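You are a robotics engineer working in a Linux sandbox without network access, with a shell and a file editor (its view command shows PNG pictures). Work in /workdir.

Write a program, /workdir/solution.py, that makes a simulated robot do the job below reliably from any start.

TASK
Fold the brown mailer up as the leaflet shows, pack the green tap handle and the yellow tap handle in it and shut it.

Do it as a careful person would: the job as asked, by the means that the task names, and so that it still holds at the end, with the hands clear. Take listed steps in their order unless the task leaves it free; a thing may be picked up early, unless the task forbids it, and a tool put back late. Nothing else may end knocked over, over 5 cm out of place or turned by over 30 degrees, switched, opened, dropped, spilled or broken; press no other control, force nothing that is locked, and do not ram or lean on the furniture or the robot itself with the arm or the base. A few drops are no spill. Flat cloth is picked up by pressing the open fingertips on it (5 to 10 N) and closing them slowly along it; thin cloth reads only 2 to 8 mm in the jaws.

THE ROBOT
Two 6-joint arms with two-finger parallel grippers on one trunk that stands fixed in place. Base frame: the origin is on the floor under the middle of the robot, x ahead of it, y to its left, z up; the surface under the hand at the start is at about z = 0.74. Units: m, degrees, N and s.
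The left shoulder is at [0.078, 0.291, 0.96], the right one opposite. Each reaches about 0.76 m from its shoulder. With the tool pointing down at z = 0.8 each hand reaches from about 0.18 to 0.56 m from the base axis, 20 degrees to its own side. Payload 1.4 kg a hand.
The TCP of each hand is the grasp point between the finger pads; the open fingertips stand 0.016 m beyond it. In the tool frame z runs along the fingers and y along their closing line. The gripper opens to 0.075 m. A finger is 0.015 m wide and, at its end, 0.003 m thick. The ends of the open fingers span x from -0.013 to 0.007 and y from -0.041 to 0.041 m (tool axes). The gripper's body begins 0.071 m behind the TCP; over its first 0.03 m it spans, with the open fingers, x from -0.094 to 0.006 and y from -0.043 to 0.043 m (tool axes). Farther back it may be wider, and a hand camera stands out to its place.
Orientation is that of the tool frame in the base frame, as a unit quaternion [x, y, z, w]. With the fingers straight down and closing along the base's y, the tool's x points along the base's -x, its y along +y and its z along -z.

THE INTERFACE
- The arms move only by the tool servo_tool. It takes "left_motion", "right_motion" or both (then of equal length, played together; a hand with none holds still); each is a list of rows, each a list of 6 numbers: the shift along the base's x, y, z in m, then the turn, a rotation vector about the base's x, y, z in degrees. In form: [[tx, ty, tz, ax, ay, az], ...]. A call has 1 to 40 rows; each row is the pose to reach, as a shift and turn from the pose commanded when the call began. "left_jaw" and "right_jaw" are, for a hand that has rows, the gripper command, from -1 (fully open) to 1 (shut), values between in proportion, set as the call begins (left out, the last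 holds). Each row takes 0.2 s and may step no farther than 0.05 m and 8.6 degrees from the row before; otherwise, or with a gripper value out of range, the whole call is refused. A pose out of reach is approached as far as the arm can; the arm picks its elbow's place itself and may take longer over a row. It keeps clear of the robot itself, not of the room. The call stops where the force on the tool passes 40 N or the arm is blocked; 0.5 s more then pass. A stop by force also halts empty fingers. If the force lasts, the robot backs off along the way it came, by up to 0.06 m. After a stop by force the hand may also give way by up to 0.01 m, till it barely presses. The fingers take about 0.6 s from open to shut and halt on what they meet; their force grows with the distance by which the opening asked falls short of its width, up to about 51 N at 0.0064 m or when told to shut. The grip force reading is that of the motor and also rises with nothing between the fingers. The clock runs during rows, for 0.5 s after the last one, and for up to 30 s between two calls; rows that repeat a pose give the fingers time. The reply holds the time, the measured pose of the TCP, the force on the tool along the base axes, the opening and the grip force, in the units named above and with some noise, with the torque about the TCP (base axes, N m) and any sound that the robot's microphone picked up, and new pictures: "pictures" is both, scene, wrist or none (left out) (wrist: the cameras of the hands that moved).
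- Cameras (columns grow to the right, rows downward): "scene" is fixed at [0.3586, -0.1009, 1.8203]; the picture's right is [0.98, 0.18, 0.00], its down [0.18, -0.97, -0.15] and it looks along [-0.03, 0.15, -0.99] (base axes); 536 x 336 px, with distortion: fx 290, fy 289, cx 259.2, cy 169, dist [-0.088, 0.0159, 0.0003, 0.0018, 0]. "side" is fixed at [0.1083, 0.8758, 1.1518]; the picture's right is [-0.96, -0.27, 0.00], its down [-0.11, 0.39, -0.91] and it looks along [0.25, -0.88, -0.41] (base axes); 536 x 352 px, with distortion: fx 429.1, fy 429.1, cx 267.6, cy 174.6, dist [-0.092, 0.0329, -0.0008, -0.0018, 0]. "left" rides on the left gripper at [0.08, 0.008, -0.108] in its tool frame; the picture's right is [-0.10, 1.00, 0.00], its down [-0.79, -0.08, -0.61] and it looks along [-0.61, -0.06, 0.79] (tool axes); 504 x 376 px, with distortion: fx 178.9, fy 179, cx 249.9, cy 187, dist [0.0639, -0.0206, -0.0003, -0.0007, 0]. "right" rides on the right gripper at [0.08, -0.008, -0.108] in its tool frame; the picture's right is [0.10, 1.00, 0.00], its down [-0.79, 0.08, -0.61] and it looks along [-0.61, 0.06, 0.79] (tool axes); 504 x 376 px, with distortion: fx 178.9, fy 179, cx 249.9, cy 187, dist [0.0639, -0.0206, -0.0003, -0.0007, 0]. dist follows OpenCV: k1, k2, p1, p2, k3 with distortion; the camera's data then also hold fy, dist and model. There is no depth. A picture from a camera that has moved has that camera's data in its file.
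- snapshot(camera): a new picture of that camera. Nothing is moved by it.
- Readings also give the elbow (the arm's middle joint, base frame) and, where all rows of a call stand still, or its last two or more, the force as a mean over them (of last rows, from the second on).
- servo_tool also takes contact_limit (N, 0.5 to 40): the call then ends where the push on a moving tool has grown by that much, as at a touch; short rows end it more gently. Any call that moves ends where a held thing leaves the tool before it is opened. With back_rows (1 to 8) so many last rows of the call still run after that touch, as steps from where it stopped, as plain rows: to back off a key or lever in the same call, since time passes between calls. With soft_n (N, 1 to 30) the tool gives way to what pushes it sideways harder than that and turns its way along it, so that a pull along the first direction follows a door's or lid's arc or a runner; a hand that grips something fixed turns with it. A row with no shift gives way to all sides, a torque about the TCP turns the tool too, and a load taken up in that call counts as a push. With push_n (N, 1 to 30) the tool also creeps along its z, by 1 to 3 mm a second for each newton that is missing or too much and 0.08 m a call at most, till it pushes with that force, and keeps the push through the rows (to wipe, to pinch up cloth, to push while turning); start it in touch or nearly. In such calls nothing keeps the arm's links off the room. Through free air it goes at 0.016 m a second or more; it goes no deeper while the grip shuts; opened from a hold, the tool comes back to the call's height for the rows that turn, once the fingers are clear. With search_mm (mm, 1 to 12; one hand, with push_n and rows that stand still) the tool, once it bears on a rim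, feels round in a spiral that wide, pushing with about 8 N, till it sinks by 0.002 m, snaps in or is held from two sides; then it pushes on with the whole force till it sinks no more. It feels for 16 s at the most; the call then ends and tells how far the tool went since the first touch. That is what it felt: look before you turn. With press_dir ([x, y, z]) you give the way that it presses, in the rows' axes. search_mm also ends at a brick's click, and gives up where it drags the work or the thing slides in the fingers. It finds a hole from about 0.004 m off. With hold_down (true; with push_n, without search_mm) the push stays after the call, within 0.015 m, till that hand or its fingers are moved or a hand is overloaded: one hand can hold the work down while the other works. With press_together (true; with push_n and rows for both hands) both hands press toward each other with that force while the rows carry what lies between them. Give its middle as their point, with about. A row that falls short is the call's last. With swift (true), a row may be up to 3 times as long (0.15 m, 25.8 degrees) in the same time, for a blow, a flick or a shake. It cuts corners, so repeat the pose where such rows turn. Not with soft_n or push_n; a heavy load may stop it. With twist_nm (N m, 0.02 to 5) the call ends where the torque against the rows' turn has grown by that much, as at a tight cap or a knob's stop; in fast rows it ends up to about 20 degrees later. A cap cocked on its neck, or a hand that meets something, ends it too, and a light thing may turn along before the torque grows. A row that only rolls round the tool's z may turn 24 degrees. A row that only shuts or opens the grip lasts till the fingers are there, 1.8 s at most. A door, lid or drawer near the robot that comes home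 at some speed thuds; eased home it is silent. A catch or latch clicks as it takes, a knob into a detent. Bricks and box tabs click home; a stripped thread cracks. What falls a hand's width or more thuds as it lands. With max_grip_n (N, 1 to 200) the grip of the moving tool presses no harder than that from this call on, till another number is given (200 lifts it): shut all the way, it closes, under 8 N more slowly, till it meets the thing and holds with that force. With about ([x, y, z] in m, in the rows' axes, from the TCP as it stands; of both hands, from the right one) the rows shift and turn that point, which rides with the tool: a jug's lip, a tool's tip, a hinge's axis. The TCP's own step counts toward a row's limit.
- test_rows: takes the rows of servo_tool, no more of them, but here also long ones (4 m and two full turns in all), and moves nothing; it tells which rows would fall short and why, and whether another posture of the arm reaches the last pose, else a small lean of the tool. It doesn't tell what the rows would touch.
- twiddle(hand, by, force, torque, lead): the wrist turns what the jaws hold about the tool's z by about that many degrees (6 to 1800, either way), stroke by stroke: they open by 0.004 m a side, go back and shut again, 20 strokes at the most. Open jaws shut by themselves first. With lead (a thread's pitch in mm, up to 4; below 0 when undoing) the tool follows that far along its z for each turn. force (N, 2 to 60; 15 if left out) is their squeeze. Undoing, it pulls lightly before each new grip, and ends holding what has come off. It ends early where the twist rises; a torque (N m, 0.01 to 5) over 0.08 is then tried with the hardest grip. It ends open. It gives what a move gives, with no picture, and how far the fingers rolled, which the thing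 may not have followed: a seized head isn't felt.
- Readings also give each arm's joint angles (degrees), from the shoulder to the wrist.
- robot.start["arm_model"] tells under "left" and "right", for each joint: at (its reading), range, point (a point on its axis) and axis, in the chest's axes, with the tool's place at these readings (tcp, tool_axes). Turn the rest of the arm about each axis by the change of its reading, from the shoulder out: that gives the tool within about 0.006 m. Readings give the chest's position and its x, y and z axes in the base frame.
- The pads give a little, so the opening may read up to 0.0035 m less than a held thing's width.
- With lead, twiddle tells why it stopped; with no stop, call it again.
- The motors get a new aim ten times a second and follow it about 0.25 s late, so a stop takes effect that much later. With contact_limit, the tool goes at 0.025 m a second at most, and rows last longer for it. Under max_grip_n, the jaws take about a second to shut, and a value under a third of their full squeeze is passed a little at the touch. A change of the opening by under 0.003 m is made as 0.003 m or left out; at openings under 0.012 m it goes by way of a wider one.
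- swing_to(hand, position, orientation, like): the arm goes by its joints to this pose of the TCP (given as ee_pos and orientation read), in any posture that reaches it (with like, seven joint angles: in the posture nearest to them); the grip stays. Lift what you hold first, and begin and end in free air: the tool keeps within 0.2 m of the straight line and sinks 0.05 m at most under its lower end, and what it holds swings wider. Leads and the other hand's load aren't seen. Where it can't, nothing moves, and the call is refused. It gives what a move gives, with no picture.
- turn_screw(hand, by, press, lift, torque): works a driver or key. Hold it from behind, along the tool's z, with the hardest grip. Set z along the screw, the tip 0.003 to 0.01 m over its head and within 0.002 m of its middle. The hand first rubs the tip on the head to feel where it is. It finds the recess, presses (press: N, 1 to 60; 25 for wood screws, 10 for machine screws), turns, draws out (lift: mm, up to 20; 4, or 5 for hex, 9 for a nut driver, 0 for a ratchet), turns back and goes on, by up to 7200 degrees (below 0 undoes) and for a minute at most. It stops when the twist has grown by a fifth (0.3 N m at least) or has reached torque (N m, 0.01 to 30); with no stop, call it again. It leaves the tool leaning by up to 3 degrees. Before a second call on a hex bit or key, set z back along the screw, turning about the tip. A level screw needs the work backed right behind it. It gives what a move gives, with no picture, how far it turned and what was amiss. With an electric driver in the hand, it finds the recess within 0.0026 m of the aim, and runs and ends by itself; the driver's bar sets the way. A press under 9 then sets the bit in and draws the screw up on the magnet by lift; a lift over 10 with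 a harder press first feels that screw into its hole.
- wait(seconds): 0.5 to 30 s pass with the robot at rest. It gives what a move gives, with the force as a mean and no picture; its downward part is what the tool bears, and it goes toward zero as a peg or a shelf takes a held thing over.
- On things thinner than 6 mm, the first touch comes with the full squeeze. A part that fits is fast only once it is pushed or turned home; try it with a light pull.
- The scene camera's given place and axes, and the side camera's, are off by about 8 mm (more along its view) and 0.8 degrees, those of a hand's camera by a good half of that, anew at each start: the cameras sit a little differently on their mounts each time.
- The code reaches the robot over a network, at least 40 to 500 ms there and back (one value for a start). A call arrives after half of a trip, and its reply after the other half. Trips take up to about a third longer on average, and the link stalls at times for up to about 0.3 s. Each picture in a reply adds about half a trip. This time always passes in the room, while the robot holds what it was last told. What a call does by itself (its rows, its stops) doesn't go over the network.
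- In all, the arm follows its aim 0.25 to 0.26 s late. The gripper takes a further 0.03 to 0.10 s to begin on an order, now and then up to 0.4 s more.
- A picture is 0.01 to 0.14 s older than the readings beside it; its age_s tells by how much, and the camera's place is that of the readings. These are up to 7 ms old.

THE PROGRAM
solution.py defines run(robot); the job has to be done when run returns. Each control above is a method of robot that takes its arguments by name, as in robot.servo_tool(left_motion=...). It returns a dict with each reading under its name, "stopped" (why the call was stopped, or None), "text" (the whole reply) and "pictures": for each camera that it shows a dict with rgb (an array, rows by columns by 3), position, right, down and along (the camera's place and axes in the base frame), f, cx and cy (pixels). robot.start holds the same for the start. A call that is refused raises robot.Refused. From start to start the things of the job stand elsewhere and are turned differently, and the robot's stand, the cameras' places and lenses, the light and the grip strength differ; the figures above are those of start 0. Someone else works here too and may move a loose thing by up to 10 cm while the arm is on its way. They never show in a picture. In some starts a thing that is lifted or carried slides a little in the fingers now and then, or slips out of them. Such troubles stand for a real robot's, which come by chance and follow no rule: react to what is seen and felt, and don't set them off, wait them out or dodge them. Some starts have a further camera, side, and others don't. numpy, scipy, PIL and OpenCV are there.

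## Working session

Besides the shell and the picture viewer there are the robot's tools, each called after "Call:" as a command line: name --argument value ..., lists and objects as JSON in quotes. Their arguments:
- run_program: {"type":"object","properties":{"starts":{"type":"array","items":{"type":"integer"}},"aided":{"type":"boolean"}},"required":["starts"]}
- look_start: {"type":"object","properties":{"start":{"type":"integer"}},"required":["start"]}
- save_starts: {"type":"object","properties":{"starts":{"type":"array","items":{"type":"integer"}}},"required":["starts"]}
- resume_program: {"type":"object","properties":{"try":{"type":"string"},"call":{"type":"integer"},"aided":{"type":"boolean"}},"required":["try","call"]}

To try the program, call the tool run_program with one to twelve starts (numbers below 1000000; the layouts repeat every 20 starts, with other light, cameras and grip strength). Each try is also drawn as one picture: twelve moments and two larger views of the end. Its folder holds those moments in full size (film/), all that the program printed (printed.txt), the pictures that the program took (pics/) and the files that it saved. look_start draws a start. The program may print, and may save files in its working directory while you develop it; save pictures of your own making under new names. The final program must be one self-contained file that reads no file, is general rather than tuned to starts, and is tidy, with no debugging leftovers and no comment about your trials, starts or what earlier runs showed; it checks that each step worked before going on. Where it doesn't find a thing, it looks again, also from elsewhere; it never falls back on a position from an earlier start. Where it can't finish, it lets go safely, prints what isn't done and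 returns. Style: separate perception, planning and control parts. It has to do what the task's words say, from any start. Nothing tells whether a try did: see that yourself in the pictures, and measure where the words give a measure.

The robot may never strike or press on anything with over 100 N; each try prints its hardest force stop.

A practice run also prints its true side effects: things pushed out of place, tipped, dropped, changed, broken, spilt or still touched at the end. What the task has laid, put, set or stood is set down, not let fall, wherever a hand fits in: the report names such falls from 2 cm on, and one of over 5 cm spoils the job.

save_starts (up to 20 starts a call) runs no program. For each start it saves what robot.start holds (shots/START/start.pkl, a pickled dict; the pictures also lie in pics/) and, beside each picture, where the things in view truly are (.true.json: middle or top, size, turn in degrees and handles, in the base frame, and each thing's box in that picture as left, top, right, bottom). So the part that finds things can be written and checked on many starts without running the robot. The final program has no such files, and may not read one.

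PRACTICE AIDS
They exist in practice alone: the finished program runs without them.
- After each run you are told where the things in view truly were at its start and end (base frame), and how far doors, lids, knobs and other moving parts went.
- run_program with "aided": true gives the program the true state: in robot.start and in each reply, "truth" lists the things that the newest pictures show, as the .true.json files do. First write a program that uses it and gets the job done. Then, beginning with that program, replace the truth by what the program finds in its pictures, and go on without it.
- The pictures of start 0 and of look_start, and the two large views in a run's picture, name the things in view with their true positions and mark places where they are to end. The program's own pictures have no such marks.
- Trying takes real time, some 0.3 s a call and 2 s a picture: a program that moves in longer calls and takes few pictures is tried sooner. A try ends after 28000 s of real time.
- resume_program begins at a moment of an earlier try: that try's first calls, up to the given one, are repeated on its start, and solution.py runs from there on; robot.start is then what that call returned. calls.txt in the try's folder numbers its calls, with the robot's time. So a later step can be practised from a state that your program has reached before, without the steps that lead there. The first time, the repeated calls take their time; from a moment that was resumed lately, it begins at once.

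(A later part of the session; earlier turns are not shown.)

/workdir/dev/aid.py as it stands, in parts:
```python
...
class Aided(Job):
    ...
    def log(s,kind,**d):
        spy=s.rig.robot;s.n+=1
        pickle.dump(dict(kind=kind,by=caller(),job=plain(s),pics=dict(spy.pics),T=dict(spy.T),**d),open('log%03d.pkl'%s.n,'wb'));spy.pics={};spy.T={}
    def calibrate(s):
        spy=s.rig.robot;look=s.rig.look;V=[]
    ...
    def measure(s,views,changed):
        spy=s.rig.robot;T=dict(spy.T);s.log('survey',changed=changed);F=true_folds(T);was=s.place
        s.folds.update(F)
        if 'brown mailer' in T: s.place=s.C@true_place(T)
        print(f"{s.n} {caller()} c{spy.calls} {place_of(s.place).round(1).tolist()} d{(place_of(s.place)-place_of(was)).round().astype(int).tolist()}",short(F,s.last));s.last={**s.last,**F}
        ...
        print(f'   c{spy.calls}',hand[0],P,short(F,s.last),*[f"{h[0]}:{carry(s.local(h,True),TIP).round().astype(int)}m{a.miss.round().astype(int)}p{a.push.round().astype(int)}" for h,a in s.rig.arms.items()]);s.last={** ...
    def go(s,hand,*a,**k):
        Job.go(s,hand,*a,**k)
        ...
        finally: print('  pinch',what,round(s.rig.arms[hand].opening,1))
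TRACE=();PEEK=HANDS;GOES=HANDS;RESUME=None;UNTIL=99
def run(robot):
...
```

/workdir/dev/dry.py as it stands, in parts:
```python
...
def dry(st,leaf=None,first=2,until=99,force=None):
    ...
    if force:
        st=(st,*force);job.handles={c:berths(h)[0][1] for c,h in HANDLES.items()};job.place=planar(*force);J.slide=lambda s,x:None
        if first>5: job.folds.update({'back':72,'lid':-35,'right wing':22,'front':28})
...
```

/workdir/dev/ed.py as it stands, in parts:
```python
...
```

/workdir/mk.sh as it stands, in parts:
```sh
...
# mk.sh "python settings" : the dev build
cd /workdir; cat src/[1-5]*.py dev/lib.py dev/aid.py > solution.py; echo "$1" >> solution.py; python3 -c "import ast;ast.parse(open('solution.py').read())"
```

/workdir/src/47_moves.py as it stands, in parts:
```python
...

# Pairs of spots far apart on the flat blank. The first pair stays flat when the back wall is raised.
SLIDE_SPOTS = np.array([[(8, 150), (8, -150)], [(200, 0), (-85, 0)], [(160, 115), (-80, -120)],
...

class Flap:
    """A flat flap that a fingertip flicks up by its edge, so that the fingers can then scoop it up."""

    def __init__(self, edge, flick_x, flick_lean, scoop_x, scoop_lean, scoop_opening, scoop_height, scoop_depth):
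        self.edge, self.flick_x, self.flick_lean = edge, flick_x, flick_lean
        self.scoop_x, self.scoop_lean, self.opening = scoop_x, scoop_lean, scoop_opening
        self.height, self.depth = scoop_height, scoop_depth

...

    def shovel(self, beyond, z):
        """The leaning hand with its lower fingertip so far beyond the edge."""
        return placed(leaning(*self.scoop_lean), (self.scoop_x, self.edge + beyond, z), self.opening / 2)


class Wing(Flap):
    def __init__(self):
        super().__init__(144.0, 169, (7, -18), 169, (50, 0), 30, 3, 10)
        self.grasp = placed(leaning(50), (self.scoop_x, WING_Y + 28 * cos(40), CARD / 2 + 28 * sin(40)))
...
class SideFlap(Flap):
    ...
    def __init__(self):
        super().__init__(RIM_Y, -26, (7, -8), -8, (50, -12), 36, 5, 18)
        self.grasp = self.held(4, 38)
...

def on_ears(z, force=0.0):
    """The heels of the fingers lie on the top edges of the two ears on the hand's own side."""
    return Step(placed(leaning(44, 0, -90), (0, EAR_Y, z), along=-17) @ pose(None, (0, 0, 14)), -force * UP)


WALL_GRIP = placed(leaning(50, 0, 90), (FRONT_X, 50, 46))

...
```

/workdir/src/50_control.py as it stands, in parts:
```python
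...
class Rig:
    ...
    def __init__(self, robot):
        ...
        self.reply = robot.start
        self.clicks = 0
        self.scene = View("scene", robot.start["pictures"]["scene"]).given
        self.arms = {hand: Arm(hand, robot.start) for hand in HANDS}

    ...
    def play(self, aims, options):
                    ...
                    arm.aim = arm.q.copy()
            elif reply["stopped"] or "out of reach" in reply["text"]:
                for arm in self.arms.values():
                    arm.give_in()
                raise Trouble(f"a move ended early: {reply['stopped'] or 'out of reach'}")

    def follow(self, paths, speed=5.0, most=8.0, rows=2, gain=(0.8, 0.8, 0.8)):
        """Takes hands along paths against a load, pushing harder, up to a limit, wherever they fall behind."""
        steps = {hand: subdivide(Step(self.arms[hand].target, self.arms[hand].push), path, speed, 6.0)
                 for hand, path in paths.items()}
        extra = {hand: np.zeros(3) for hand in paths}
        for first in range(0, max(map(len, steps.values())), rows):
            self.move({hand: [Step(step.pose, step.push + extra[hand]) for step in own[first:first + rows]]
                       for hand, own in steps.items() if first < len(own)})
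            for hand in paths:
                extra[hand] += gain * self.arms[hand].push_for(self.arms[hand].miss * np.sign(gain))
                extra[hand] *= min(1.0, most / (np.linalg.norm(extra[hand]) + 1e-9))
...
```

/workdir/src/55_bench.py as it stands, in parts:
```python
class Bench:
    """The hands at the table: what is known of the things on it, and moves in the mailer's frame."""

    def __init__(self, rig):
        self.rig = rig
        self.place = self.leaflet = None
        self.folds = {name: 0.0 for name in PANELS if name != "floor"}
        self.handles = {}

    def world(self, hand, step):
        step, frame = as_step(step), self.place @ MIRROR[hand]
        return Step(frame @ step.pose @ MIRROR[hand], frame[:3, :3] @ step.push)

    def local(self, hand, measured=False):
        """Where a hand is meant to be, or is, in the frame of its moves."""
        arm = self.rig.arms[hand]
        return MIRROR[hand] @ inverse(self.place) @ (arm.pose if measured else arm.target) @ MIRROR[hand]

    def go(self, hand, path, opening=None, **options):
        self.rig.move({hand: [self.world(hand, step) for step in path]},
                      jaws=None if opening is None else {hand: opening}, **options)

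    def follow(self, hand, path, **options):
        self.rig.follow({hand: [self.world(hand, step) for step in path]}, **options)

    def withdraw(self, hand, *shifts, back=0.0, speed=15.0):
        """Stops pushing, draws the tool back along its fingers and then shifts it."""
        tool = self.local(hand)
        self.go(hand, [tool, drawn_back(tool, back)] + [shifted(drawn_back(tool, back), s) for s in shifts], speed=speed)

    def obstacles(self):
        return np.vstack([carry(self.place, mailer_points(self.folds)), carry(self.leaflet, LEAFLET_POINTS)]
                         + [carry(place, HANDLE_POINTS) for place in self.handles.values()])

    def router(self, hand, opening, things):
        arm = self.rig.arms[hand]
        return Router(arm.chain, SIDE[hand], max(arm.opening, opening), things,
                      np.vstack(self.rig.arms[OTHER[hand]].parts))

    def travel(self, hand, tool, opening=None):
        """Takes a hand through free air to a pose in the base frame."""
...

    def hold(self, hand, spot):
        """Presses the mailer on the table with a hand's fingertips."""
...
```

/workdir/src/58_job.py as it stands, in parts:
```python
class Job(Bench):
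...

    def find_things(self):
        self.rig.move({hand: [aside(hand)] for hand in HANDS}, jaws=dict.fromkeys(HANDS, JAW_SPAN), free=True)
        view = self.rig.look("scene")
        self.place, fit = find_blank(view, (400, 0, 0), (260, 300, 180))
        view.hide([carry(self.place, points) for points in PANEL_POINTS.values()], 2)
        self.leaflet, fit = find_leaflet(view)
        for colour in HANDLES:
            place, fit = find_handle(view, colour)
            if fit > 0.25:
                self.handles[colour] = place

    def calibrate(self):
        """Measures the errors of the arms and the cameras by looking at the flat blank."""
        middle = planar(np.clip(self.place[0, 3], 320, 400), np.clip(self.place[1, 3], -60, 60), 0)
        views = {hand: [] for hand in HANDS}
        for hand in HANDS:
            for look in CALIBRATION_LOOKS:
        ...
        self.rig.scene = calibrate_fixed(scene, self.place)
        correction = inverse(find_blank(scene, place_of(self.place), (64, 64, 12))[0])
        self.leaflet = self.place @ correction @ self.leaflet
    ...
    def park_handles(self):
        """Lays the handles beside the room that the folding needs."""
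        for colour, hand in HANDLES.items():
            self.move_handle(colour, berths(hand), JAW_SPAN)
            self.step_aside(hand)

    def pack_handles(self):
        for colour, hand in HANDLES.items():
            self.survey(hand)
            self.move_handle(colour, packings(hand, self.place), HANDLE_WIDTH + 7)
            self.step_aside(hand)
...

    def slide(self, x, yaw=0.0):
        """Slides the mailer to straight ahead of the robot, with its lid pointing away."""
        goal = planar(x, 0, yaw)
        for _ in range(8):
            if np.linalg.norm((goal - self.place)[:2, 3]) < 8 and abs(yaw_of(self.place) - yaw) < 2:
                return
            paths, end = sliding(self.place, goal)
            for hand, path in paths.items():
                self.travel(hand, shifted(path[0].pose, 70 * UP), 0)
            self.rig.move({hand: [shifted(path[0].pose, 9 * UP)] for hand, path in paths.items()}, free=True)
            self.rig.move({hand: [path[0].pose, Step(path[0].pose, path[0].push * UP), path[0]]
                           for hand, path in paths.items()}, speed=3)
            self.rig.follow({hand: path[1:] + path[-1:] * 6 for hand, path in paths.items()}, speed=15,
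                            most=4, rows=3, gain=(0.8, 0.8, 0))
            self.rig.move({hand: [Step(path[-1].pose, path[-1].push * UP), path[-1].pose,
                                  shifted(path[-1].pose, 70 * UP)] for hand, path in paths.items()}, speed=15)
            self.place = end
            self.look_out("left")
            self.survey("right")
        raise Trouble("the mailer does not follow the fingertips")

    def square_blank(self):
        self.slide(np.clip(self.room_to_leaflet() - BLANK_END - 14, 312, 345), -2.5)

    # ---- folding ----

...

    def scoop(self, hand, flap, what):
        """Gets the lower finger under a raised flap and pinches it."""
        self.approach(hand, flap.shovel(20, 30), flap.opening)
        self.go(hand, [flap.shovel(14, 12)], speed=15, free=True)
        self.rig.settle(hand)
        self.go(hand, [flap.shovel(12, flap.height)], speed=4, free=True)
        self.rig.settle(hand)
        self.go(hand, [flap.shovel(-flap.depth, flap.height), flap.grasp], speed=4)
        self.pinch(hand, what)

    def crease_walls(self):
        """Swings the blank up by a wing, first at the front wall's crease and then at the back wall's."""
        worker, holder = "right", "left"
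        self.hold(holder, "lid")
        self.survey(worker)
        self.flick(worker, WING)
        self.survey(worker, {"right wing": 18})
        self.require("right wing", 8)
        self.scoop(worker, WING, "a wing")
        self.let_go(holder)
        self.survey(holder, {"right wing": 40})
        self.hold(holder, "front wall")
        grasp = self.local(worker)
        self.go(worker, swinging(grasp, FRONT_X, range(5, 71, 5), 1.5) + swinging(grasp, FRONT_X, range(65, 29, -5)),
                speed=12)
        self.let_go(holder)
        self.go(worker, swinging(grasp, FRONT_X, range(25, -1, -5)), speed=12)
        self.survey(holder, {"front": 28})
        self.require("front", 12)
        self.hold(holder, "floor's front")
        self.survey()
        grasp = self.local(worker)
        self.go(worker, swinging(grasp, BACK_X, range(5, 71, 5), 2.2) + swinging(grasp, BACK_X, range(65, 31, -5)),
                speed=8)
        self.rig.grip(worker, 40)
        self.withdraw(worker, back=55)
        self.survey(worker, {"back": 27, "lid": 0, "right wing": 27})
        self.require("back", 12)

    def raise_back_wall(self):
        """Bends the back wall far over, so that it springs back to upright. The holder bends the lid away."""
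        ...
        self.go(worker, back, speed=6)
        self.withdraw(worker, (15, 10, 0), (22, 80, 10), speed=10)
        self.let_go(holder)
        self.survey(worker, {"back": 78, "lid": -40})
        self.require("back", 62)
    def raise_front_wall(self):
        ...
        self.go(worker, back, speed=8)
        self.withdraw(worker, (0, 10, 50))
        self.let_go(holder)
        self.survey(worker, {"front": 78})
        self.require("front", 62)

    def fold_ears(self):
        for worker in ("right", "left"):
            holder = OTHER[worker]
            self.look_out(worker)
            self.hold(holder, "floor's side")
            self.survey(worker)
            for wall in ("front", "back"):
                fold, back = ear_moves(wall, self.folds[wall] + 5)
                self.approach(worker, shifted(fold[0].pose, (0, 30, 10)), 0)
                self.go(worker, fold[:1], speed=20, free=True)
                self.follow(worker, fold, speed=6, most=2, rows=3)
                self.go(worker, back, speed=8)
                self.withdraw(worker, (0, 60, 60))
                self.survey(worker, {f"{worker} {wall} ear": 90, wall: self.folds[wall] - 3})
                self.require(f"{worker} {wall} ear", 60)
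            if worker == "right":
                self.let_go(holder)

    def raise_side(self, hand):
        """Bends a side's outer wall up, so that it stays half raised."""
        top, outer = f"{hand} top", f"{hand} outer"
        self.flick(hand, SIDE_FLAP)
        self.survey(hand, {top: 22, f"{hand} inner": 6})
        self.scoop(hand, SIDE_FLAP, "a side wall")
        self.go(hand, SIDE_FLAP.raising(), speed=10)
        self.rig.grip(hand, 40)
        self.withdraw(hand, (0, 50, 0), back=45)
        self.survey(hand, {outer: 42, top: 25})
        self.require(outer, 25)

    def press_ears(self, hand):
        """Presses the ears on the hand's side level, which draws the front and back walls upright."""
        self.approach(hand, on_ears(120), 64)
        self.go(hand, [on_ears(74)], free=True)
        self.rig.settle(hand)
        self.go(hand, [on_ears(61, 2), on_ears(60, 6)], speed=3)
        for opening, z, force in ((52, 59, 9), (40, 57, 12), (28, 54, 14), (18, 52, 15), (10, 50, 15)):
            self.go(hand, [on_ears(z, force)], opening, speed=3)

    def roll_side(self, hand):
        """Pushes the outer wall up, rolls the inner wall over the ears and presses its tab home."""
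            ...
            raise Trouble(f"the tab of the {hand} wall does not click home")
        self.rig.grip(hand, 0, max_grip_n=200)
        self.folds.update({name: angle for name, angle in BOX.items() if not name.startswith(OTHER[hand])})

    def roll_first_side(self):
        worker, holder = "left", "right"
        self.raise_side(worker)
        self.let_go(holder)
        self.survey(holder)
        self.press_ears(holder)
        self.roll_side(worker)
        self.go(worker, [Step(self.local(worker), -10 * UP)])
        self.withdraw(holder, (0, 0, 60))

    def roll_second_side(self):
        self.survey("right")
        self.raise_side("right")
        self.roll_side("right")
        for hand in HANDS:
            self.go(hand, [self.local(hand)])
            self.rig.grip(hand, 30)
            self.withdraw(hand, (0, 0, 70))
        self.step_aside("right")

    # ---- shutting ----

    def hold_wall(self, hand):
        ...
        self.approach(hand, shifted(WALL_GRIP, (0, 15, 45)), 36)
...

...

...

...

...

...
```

```bash
cd /workdir/dev; python3 - <<'E'
from ed import *
cut('src/47_moves.py',"# Pairs of spots far apart on the flat blank.","class Flap:",'''# Strips of card far apart, which fingertips can push by either edge: the middle, and the way from there to an edge.
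SIDE_STRIPS = np.array([[(0, 205, 0), (49.7, 0, 0)], [(0, -205, 0), (49.7, 0, 0)]])
END_STRIPS = np.array([[(235, 0, 0), (0, 91.2, 0)], [(-77, 0, 0), (0, 148.7, 0)]])


def pushing_spots(motion, flat, across):
    """Two spots at the card's edge, each after the one beside it at which the fingertip comes down.
    In the notches beside the wings, the fingertips cage the flat blank."""
    if flat and not across:
        return np.array([[(120, 135 * s, 0), (114, 113 * s, 0)] for s in (1, -1)])
    middles, halves = (END_STRIPS if across else SIDE_STRIPS).swapaxes(0, 1)
    speeds = ((carry(motion, middles) - middles) * unit(halves)).sum(axis=1)
    edges = halves * np.where(speeds + 0.4 * speeds[::-1] > 0, -1, 1)[:, None]
    return np.stack([middles + edges + 11 * unit(edges), middles + edges], axis=1)


def sliding(place, goal, flat):
    """Steps in the base frame for both hands, which push the card toward a goal by its edges; where it ends.
    The first step and the last one are beside the card."""
    start, change = place_of(place), place_of(goal) - place_of(place)
    change[2] = np.clip(wrap(change[2]), -40, 40)
    across = abs(cos(start[2] + change[2] / 2)) < 0.7
    places = [planar(*(start + share * change))
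              for share in np.linspace(0, 1, int((np.linalg.norm(change[:2]) + 2.5 * abs(change[2])) / 7) + 3)]
    spots = pushing_spots(inverse(places[0]) @ places[1], flat, across)
    paths = {}
    for (hand, side), (beside, spot) in zip(SIDE.items(), sorted(spots, key=lambda s: -carry(place, s[1])[1])):
        points = np.array([carry(place, beside), *(carry(t, spot) for t in places), carry(places[-1], beside)])
        turns = [wrap(2 * (yaw_of(t) + 90 * across)) / 2 for t in (place, *places, places[-1])]
        back = -np.clip((points[:, 0].max() - 400) / 6, 0, 32)
        ways = np.diff(points, axis=0, prepend=points[:1])
        paths[hand] = [Step(touching((6 * side, back, 90 * side - turn), point).pose,
                            1.2 * way / max(np.linalg.norm(way), 1.5) - 2.5 * UP)
                       for point, turn, way in zip(points, np.unwrap(turns, period=180), ways)]
    return paths, places[-1]


''')
sub('src/47_moves.py',
("""    def __init__(self, edge, flick_x, flick_lean, scoop_x, scoop_lean, scoop_opening, scoop_height, scoop_depth):
        self.edge, self.flick_x, self.flick_lean = edge, flick_x, flick_lean
""","""    def __init__(self, panel, edge, flick_x, flick_lean, scoop_x, scoop_lean, scoop_opening, scoop_height, scoop_depth):
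        self.panel, self.edge, self.flick_x, self.flick_lean = panel, edge, flick_x, flick_lean
"""),
('''    def shovel(self, beyond, z):
        """The leaning hand with its lower fingertip so far beyond the edge."""
        return placed(leaning(*self.scoop_lean), (self.scoop_x, self.edge + beyond, z), self.opening / 2)
''','''    def rim(self, hand, folds):
        """How far out and how high the flap's edge is."""
        return np.abs(carry(panel_poses(folds)[f"{hand} {self.panel}"], (self.scoop_x, self.edge * SIDE[hand], 0))[1:])

    def scooping(self, y, z):
        """Poses of the leaning hand that take the edge between its fingers."""
        low = max(self.height, z - 0.55 * self.opening * sin(self.scoop_lean[0]))
        return [placed(leaning(*self.scoop_lean), (self.scoop_x, y + beyond, low + above), self.opening / 2)
                for beyond, above in ((26, 27), (20, 9), (16, 0), (-self.depth, 0))]
'''),
("super().__init__(144.0, 169,","super().__init__(\"wing\", 144.0, 169,"),
("super().__init__(RIM_Y, -26, (7, -8), -8, (50, -12), 36, 5, 18)","super().__init__(\"inner\", RIM_Y, -26, (7, -8), -8, (50, -12), 36, 5, 14)"),
("(50, 0), 30, 3, 10)","(50, 0), 30, 3, 8)"),
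('''def on_ears(z, force=0.0):
    """The heels of the fingers lie on the top edges of the two ears on the hand's own side."""
    return Step(placed(leaning(44, 0, -90), (0, EAR_Y, z), along=-17) @ pose(None, (0, 0, 14)), -force * UP)
''','''def on_ears(front, back, force=0.0, clear=0.0, inset=0.0):
    """The opening and the step with which the heels of the fingers lie on the top edges of the two ears on the
    hand's own side, when the walls stand at these angles."""
    up, out = 51.0 - 0.55 * inset, 36.0 + 0.84 * inset
    (a, z_a), (b, z_b) = ((BACK_X + up * cos(w) - out * sin(w), up * sin(w) + out * cos(w)) for w in (front, back))
    position = ((b - a) / 2, EAR_Y, (z_a + z_b) / 2 + CARD / 2 + clear)
    return a + b - 2, Step(placed(leaning(44, 0, -90), position, along=-17) @ pose(None, (0, 0, 14)), -force * UP)
'''))

open('/workdir/src/55_bench.py','w').write('''class Bench:
    """The hands at the table: what is known of the things on it, and moves in the mailer's frame."""

    def __init__(self, rig):
        self.rig = rig
        self.place = self.leaflet = None
        self.folds = {name: 0.0 for name in PANELS if name != "floor"}
        self.handles = {}
        self.holds = {}
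        self.packed = set()

    def world(self, hand, step):
        step, frame = as_step(step), self.place @ MIRROR[hand]
        return Step(frame @ step.pose @ MIRROR[hand], frame[:3, :3] @ step.push)

    def local(self, hand, measured=False):
        """Where a hand is meant to be, or is, in the frame of its moves."""
        arm = self.rig.arms[hand]
        return MIRROR[hand] @ inverse(self.place) @ (arm.pose if measured else arm.target) @ MIRROR[hand]

    def go(self, hand, path, opening=None, **options):
        self.rig.move({hand: [self.world(hand, step) for step in path]},
                      jaws=None if opening is None else {hand: opening}, **options)

    def follow(self, hand, path, **options):
        self.rig.follow({hand: [self.world(hand, step) for step in path]}, **options)

    def withdraw(self, hand, *shifts, back=0.0, speed=15.0):
        """Stops pushing, draws the tool back along its fingers and then shifts it."""
        tool = self.local(hand)
        self.go(hand, [tool, drawn_back(tool, back)] + [shifted(drawn_back(tool, back), s) for s in shifts], speed=speed)

    def obstacles(self):
        things = [(self.place, mailer_points(self.folds)), (self.leaflet, LEAFLET_POINTS), (np.eye(4), [UP])]
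        things += [(place, HANDLE_POINTS) for place in self.handles.values()]
        return np.vstack([carry(place, points) for place, points in things if place is not None])

    def router(self, hand, opening, things):
        arm = self.rig.arms[hand]
        return Router(arm.chain, SIDE[hand], max(arm.opening, opening), things,
                      np.vstack(self.rig.arms[OTHER[hand]].parts))

    def travel(self, hand, tool, opening=None):
        """Takes a hand through free air to a pose in the base frame."""
        self.let_go(hand)
        arm = self.rig.arms[hand]
        if opening in (None, JAW_SPAN) and arm.opening > 70 and row_count(arm.target, tool, 10, 3) == 1:
            return
        path = self.router(hand, opening or 0.0, self.obstacles()).plan(arm.goal, tool)
        self.rig.move({hand: path}, speed=40, spin=8, jaws=None if opening is None else {hand: opening}, free=True)

    def approach(self, hand, step, opening=None):
        self.travel(hand, self.world(hand, step).pose, opening)

    def step_aside(self, *hands):
        for hand in hands:
            self.travel(hand, aside(hand), JAW_SPAN)

    def look(self, camera):
        """A picture, with the arms and the leaflet left out of account."""
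        view = self.rig.look(camera)
        if self.leaflet is not None:
            view.hide([carry(self.leaflet, LEAFLET_POINTS)], 6)
        return view

    def search(self, what, hands, finder, least):
        """What a finder makes out with this least fit, in pictures from more and more places."""
        place, fit = finder(self.look("scene"))
        for hand in hands:
            for viewpoint in searching(hand):
                if fit < least:
                    self.travel(hand, viewpoint, JAW_SPAN)
                    place, fit = finder(self.look(hand))
        if fit < least:
            raise Trouble(f"{what} is nowhere to be seen")
        return place

    def locate(self, colour):
        """Finds a handle, first with its own hand's camera near where it was and then anywhere."""
        hand, fit = HANDLES[colour], 0.0
        if colour in self.handles:
            place, fit = find_handle(self.look(hand), colour, self.handles[colour][:3, 3])
        if fit < 0.33:
            place = self.search(f"the {colour} handle", [hand], lambda view: find_handle(view, colour), 0.33)
        self.handles[colour] = place

    def look_out(self, hand):
        self.travel(hand, lookout(hand, self.place), JAW_SPAN)

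    def survey(self, looker=None, expected=None):
        """Measures the mailer's place and folds anew. A free hand may go to where it sees it well."""
        self.folds.update(expected or {})
        if looker:
            self.look_out(looker)
        self.measure([self.look(camera) for camera in ("scene", *HANDS)], list(expected or {}))

    def hold(self, hand, spot):
        """Presses the mailer on the table with a hand's fingertips."""
        if self.holds.get(hand) == spot:
            return
        lean, point, force, opening = HOLDS[spot]
        point = np.array([*point, CARD])
        self.approach(hand, touching(lean, point, clear=70), opening)
        self.go(hand, [touching(lean, point, clear=9)], free=True)
        self.rig.settle(hand)
        self.go(hand, [touching(lean, point), touching(lean, point, force=force)], speed=3)
        self.holds[hand] = spot

    def hold_wall(self, hand, wall):
        """Pinches a wall of the box and presses it on the table."""
        if self.holds.get(hand) == wall:
            return
        grip, thickest = WALL_GRIPS[wall]
        self.approach(hand, shifted(grip, (0, 0, 48)), 36)
        self.rig.settle(hand)
        self.go(hand, [grip], speed=10)
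        self.pinch(hand, f"the {wall}", 1.0, thickest)
        self.go(hand, [Step(grip, -10 * UP)])
        self.holds[hand] = wall

    def let_go(self, hand):
        spot = self.holds.pop(hand, None)
        if spot in WALL_GRIPS:
            self.go(hand, [self.local(hand)])
            self.rig.grip(hand, 30)
        if spot:
            self.withdraw(hand, (0, 0, 65))

    def pinch(self, hand, what, thinnest=1.0, thickest=4.5):
        self.rig.grip(hand, 0)
        if not thinnest < self.rig.arms[hand].opening < thickest:
            raise Trouble(f"the {hand} fingers did not get hold of {what}")

    def require(self, fold, low, high=180.0):
        if not low < self.folds[fold] < high:
            raise Trouble(f"the crease of the {fold} stands at {self.folds[fold]:.0f} degrees")

    def release(self):
        """Gets both hands off whatever they are at."""
        for hand in sorted(HANDS, key=self.holds.__contains__):
            arm = self.rig.arms[hand]
            if hand in self.holds:
                self.let_go(hand)
            elif arm.pose[2, 3] < TABLE_Z + 170:
                self.rig.move({hand: [arm.pose]})
                self.rig.grip(hand, arm.opening + 20 * (arm.opening > 1), max_grip_n=200)
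                self.rig.move({hand: [drawn_back(arm.target, 60)]}, speed=10)
            self.rig.anchor(hand)
        self.step_aside(*HANDS)


''')
sub('src/47_moves.py',("WALL_GRIP = placed(leaning(50, 0, 90), (FRONT_X, 50, 46))",
'''# Ways to hold the box by a wall: the pose, and the most that the wall reads in the jaws.
WALL_GRIPS = {"near wall": (placed(leaning(50, 0, 90), (FRONT_X, 50, 46)), 4.5),
              "side wall": (SIDE_FLAP.astride(10, 28), 11.0)}'''))
sub('src/50_control.py',("""            elif reply["stopped"] or "out of reach" in reply["text"]:
                for arm in self.arms.values():
                    arm.give_in()
                raise Trouble(f"a move ended early: {reply['stopped'] or 'out of reach'}")
""","""            elif reply["stopped"] or "out of reach" in reply["text"]:
                for hand in HANDS if reply["stopped"] else chunk[0]:
                    self.arms[hand].give_in()
                    self.adrift.add(hand)
                raise Trouble(f"a move ended early: {reply['stopped'] or 'out of reach'}")

    def anchor(self, hand):
        \"\"\"After a move that ended early, makes sure of a free hand's command by giving it anew.\"\"\"
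        if hand in self.adrift:
            arm = self.arms[hand]
            arm.give_in()
            self.call("swing_to", hand=hand, position=self.reply[f"{hand}_ee_pos"],
                      orientation=self.reply[f"{hand}_orientation"], like=self.reply[f"{hand}_joint angles"])
            self.adrift.remove(hand)
"""),("        self.clicks = 0\n","        self.clicks = 0\n        self.adrift = set()\n"))

cut('src/58_job.py',"    def find_things(self):","    def calibrate(self):",'''    def find_things(self):
        self.rig.move({hand: [aside(hand)] for hand in HANDS}, jaws=dict.fromkeys(HANDS, JAW_SPAN), free=True)
        self.place = self.search("the mailer", HANDS, lambda view: find_blank(view, (400, 0, 0), (260, 300, 180)), 0.2)

        def leaflet(view):
            view.hide([carry(self.place, points) for points in PANEL_POINTS.values()], 2)
            return find_leaflet(view)

        self.leaflet = None
        self.leaflet = self.search("the leaflet", HANDS, leaflet, 0.4)
        for colour in HANDLES:
            place, fit = find_handle(self.look("scene"), colour)
            if fit > 0.25:
                self.handles[colour] = place

''')
cut('src/58_job.py',"    def slide(self, x, yaw=0.0):","    def square_blank(self):",'''    def slide(self, x, yaw=0.0):
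        """Slides the mailer to straight ahead of the robot, with its lid pointing away."""
        flat = self.folds["back"] < 10
        for _ in range(12):
            now = place_of(self.place)
            ahead = x if abs(now[2]) < 45 else max(x, self.room_to_leaflet() - BLANK_END - 35)
            goal = planar(ahead, 0 if flat else now[1], yaw)
            if np.linalg.norm((goal - self.place)[:2, 3]) < 8 and abs(now[2] - yaw) < 2.2:
                return
            paths, end = sliding(self.place, goal, flat)
            for hand, path in paths.items():
                self.travel(hand, shifted(path[0].pose, 70 * UP), 0)
            self.rig.move({hand: [shifted(path[0].pose, 8 * UP)] for hand, path in paths.items()}, free=True)
            self.rig.settle(*HANDS)
            self.rig.move({hand: [path[0].pose, *path[:2]] for hand, path in paths.items()}, speed=4)
            self.rig.follow({hand: path[2:-1] + [Step(path[-2].pose, path[0].push)] * 4 for hand, path in paths.items()},
                            speed=15, most=3, rows=3, gain=(0.8, 0.8, 0))
            self.rig.move({hand: [path[-1], path[-1].pose, shifted(path[-1].pose, 70 * UP)]
                           for hand, path in paths.items()}, speed=12)
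            self.place = end
            self.look_out("left")
            self.survey("right")
        raise Trouble("the mailer does not follow the fingertips")

''')
cut('src/58_job.py',"    def scoop(self, hand, flap, what):","    def raise_back_wall(self):",'''    def scoop(self, hand, flap, what):
        """Gets the lower finger under a raised flap and pinches it."""
        far, near, level, under = flap.scooping(*flap.rim(hand, self.folds))
        self.approach(hand, far, flap.opening)
        self.go(hand, [near], speed=15, free=True)
        self.rig.settle(hand)
        self.go(hand, [level], speed=4, free=True)
        self.rig.settle(hand)
        self.go(hand, [under, flap.grasp], speed=4)
        self.pinch(hand, what)

    def crease_walls(self):
        """Swings the blank up by a wing, first at the front wall's crease and then at the back wall's."""
        worker, holder = "right", "left"
        self.hold(holder, "lid")
        self.survey(worker)
        if self.folds["right wing"] < 10:
            self.flick(worker, WING)
            self.survey(worker, {"right wing": 22})
            self.require("right wing", 8)
        self.scoop(worker, WING, "a wing")
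        self.survey(holder, {"right wing": 40})
        if self.folds["front"] < 12:
            self.hold(holder, "front wall")
            grasp = self.local(worker)
            self.go(worker, swinging(grasp, FRONT_X, range(5, 71, 5), 1.5) + swinging(grasp, FRONT_X, range(65, 29, -5)),
                    speed=12)
            self.let_go(holder)
            self.go(worker, swinging(grasp, FRONT_X, range(25, -1, -5)), speed=12)
            self.survey(holder, {"front": 28})
            self.require("front", 12)
        self.hold(holder, "floor's front")
        self.survey()
        grasp = self.local(worker)
        self.go(worker, swinging(grasp, BACK_X, range(5, 71, 5), 2.2) + swinging(grasp, BACK_X, range(65, 31, -5)),
                speed=8)
        self.rig.grip(worker, 40)
        self.withdraw(worker, back=55)
        self.survey(worker, {"back": 27, "lid": 0, "right wing": 27})
        self.require("back", 12)

''')
sub('src/58_job.py',
("""        worker, holder = "right", "left"
        under, up,""","""        worker, holder = "right", "left"
        self.hold(holder, "floor's front")
        under, up,"""),
("""        self.withdraw(worker, (15, 10, 0), (22, 80, 10), speed=10)
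        self.let_go(holder)
""","""        self.withdraw(worker, (15, 10, 0), (22, 80, 10), speed=10)
        self.look_out(holder)
"""),
("""        self.withdraw(worker, (0, 10, 50))
        self.let_go(holder)
""","""        self.withdraw(worker, (0, 10, 50))
        self.look_out(holder)
"""))
cut('src/58_job.py',"    def fold_ears(self):","    def roll_side(self, hand):",'''    def fold_ears(self):
        for worker in ("right", "left"):
            walls = [wall for wall in ("front", "back") if self.folds[f"{worker} {wall} ear"] < 70]
            if walls:
                self.look_out(worker)
                self.hold(OTHER[worker], "floor's side")
                self.survey(worker)
            for wall in walls:
                fold, back = ear_moves(wall, self.folds[wall] + 5)
                self.approach(worker, shifted(fold[0].pose, (0, 30, 10)), 0)
                self.go(worker, fold[:1], speed=20, free=True)
                self.follow(worker, fold, speed=6, most=2, rows=3)
                self.go(worker, back, speed=8)
                self.withdraw(worker, (0, 60, 60))
                self.survey(worker, {f"{worker} {wall} ear": 87, wall: self.folds[wall] - 3})
                self.require(f"{worker} {wall} ear", 70)

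    def raise_side(self, hand):
        """Bends a side's outer wall up, so that it stays half raised."""
        top, outer = f"{hand} top", f"{hand} outer"
        if SIDE_FLAP.rim(hand, self.folds)[1] < 12:
            self.flick(hand, SIDE_FLAP)
            self.survey(hand, {top: 25, f"{hand} inner": 2})
            self.require(top, 8)
        self.scoop(hand, SIDE_FLAP, "a side wall")
        self.go(hand, SIDE_FLAP.raising(), speed=10)
        self.rig.grip(hand, 40)
        self.withdraw(hand, (0, 50, 0), back=45)
        self.survey(hand, {outer: 36, top: 27})
        self.require(outer, 25)

    def press_ears(self, hand):
        """Presses on the ears on the hand's side and draws them together, which sets the front and back walls upright."""
        walls = np.array([self.folds["front"], self.folds["back"]])
        opening, above = on_ears(*walls, clear=60)
        self.approach(hand, above, opening)
        self.go(hand, [on_ears(*walls, clear=12)[1]], free=True)
        self.rig.settle(hand)
        self.go(hand, [on_ears(*walls, 2)[1], on_ears(*walls, 10)[1]], speed=3)
        self.holds[hand] = "ears"
        for share, inset in ((0.25, 0), (0.5, 1), (0.75, 2), (1, 3), (1, 7)):
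            opening, step = on_ears(*(walls + share * (90 - walls)), 15, inset=inset)
            self.go(hand, [step], opening, speed=3)

''')
cut('src/58_job.py',"    def roll_first_side(self):","    def fold_tuck(self):",'''    def roll_first_side(self):
        worker, holder = "left", "right"
        if self.folds["left outer"] < 25:
            self.hold(holder, "floor's side")
            self.raise_side(worker)
        self.look_out(worker)
        self.survey(holder)
        self.press_ears(holder)
        self.survey(None, {"front": 89, "back": 89})
        self.require("front", 83)
        self.require("back", 83)
        self.roll_side(worker)
        self.let_go(holder)

    def roll_second_side(self):
        worker, holder = "right", "left"
        self.hold_wall(holder, "side wall")
        self.survey(worker)
        if self.folds["right outer"] < 25:
            self.raise_side(worker)
        self.roll_side(worker)
        self.let_go(worker)
        self.look_out(holder)

    # ---- shutting ----

    def lead_box(self, hand, place=None):
        """Slides the box by its near wall, by default to where the other arm reaches the lid best."""
        self.hold_wall(hand, "near wall")
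        grip = WALL_GRIPS["near wall"][0]
        self.go(hand, [self.local(hand)])
        self.place = planar(385, -8 * SIDE[hand], 3 * SIDE[hand]) if place is None else place
        self.follow(hand, [shifted(grip, UP)] * 3, speed=8, most=3)
        self.go(hand, [Step(grip, -10 * UP)])

''')
sub('src/58_job.py',
("""        self.rig.grip(hand, 0, max_grip_n=200)
        self.folds.update({name""","""        self.rig.grip(hand, 0, max_grip_n=200)
        self.go(hand, [Step(self.local(hand), -10 * UP)])
        self.holds[hand] = "side wall"
        self.folds.update({name"""),
("""        self.survey(holder)
        self.hold_wall(holder)
        self.survey(worker)
""","""        self.look_out(worker)
        self.survey(holder)
        self.lead_box(holder)
        self.survey(worker)
"""))
cut('src/58_job.py',"    def fold_wings(self):","    def shut_lid(self):",'''    def fold_wings(self):
        for worker in HANDS:
            holder = OTHER[worker]
            if self.folds[f"{worker} wing"] < 80:
                if holder not in self.holds:
                    self.survey(worker)
                    self.lead_box(holder)
                    self.survey()
                self.fold_wing(worker)
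        self.lead_box("left", planar(362, 0, 0))
        self.let_go("left")

''')
sub('src/58_job.py',("""        for colour, hand in HANDLES.items():
            self.survey(hand)
            self.move_handle(colour, packings(hand, self.place), HANDLE_WIDTH + 7)
            self.step_aside(hand)
""","""        for colour, hand in HANDLES.items():
            if colour not in self.packed:
                self.survey(hand)
                self.step_aside(*HANDS)
                self.move_handle(colour, packings(hand, self.place), HANDLE_WIDTH + 7)
                self.packed.add(colour)
                self.look_out(hand)
"""))
open('/workdir/src/58_job.py','a').write('''
TRIES = 5


def persist(job, what, step):
    """Does a step. After a mishap the hands let go, and it is taken up again from what the pictures show."""
    for attempt in range(1, TRIES + 1):
        try:
            if attempt > 1 and job.rig.calibrated:
                job.take_stock()
            return step(job)
        except (Trouble, job.rig.robot.Refused) as trouble:
            print(f"Try {attempt} to {what}: {trouble}.")
            job.release()
    raise Trouble(f"could not {what}")
''')
sub('src/55_bench.py',('''    def hold(self, hand, spot):''','''    def take_stock(self):
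        """Measures the mailer with all of its folds in doubt."""
        self.look_out("left")
        self.survey("right", self.folds)

    def hold(self, hand, spot):'''))
sub('src/50_control.py',("        self.adrift = set()\n","        self.adrift = set()\n        self.calibrated = False\n"))
sub('src/58_job.py',("        correction = inverse(find_blank(scene","        self.rig.calibrated = True\n        correction = inverse(find_blank(scene"))
sub('dev/dry.py',("J.slide=lambda s,x:None","J.slide=lambda s,*x:None"))
E
grep -n "def roll_side" -A32 ../src/58_job.py | tail -14; timeout 550 python3 dry.py 0,3,7,9,14 2>&1 | tail -40
```

```text
291-                break
292-            self.rig.grip(hand, arm.opening + 5)
293-        else:
294-            raise Trouble(f"the tab of the {hand} wall does not click home")
295-        self.rig.grip(hand, 0, max_grip_n=200)
296-        self.go(hand, [Step(self.local(hand), -10 * UP)])
297-        self.holds[hand] = "side wall"
298-        self.folds.update({name: angle for name, angle in BOX.items() if not name.startswith(OTHER[hand])})
299-
300-    def roll_first_side(self):
301-        worker, holder = "left", "right"
302-        if self.folds["left outer"] < 25:
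303-            self.hold(holder, "floor's side")
304-            self.raise_side(worker)
0 3 square_blank/slide:1761 {'arms': 4}
0 4 crease_walls:1805 {'joint': 7}
0 4 crease_walls/hold:1811 {'trunk': 2}
0 6 raise_front_wall:1847 {'trunk': 3}
0 13 shut_lid/approach:2013 {'leaf': 20}
3 6 raise_front_wall:1847 {'trunk': 4}
7 3 square_blank/slide:1761 {'arms': 6}
7 4 crease_walls/hold:1811 {'trunk': 2}
7 6 raise_front_wall:1847 {'trunk': 4}
9 6 raise_front_wall:1847 {'trunk': 4}
14 6 raise_front_wall:1847 {'trunk': 4}
```

```bash
cd /workdir/dev; python3 - <<'E'
from ed import *
cut('dev/aid.py',"TRACE=();PEEK",None,'''    def release(s):
        e=sys.exc_info()[1];print('  at',[f'{f.name}:{f.lineno}' for f in traceback.extract_tb(e.__traceback__)][1:]) if e else 0
        spy=s.rig.robot;spy.T={}
        for c in ('scene',*HANDS): spy.snapshot(camera=c)
        print('  state',short(true_folds(spy.T)));s.log('fail');Job.release(s)
import sys,builtins
def print(*a):
    line=' '.join(map(str,a));open('log.txt','a').write(line+'\\n')
    if line.startswith(('Try','END','TROUBLE','CRASH')): builtins.print(line[:110])
TRACE=();PEEK=HANDS;GOES=HANDS;RESUME=None;UNTIL=99
def run(robot):
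    spy=Spy(robot);first=0
    if RESUME:
        d=pickle.load(open('/workdir/runs/%s/step%02d.pkl'%RESUME,'rb'));job=unplain(d['job']);job.rig.robot=spy;first=RESUME[1];spy.calls=d['calls']
    else: job=Aided(Rig(spy))
    for k,(what,step) in list(enumerate(STEPS))[first:UNTIL]:
        if k>first:
            job.rig.call('wait',seconds=0.5);pickle.dump(dict(job=plain(job),calls=spy.calls),open('step%02d.pkl'%k,'wb'))
        print(f'== {k} {what} call {spy.calls} t {spy.t:.0f}')
        try: persist(job,what,getattr(Aided,step.__name__))
        except Trouble as e:
            print('TROUBLE',k,e,[f'{f.name}:{f.lineno}' for f in traceback.extract_tb(e.__traceback__)][1:]);return
        except Exception as e:
            print('CRASH',k,repr(e));print(traceback.format_exc());return
    print('END t',spy.t)
''')
sub('dev/aid.py',("    def go(s,hand,*a,**k):","""    def require(s,f,*a):
        if f not in s.seen: print('  (no truth for',f+')')
        Job.require(s,f,*a)
    def go(s,hand,*a,**k):"""),("        s.folds.update(F)\n","        s.folds.update(F);s.seen=list(F)\n"),
("spy.pics={};spy.T={}\n","spy.pics={};spy.T={}\n"))
E
cd ..; ./mk.sh "TRIES=3;TRACE=('press_ears','roll_side','shut_lid')"; python3 -c "
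import importlib.util as u;s=u.spec_from_file_location('s','solution.py');m=u.module_from_spec(s);s.loader.exec_module(m);print('ok')"
```

```text
ok
```

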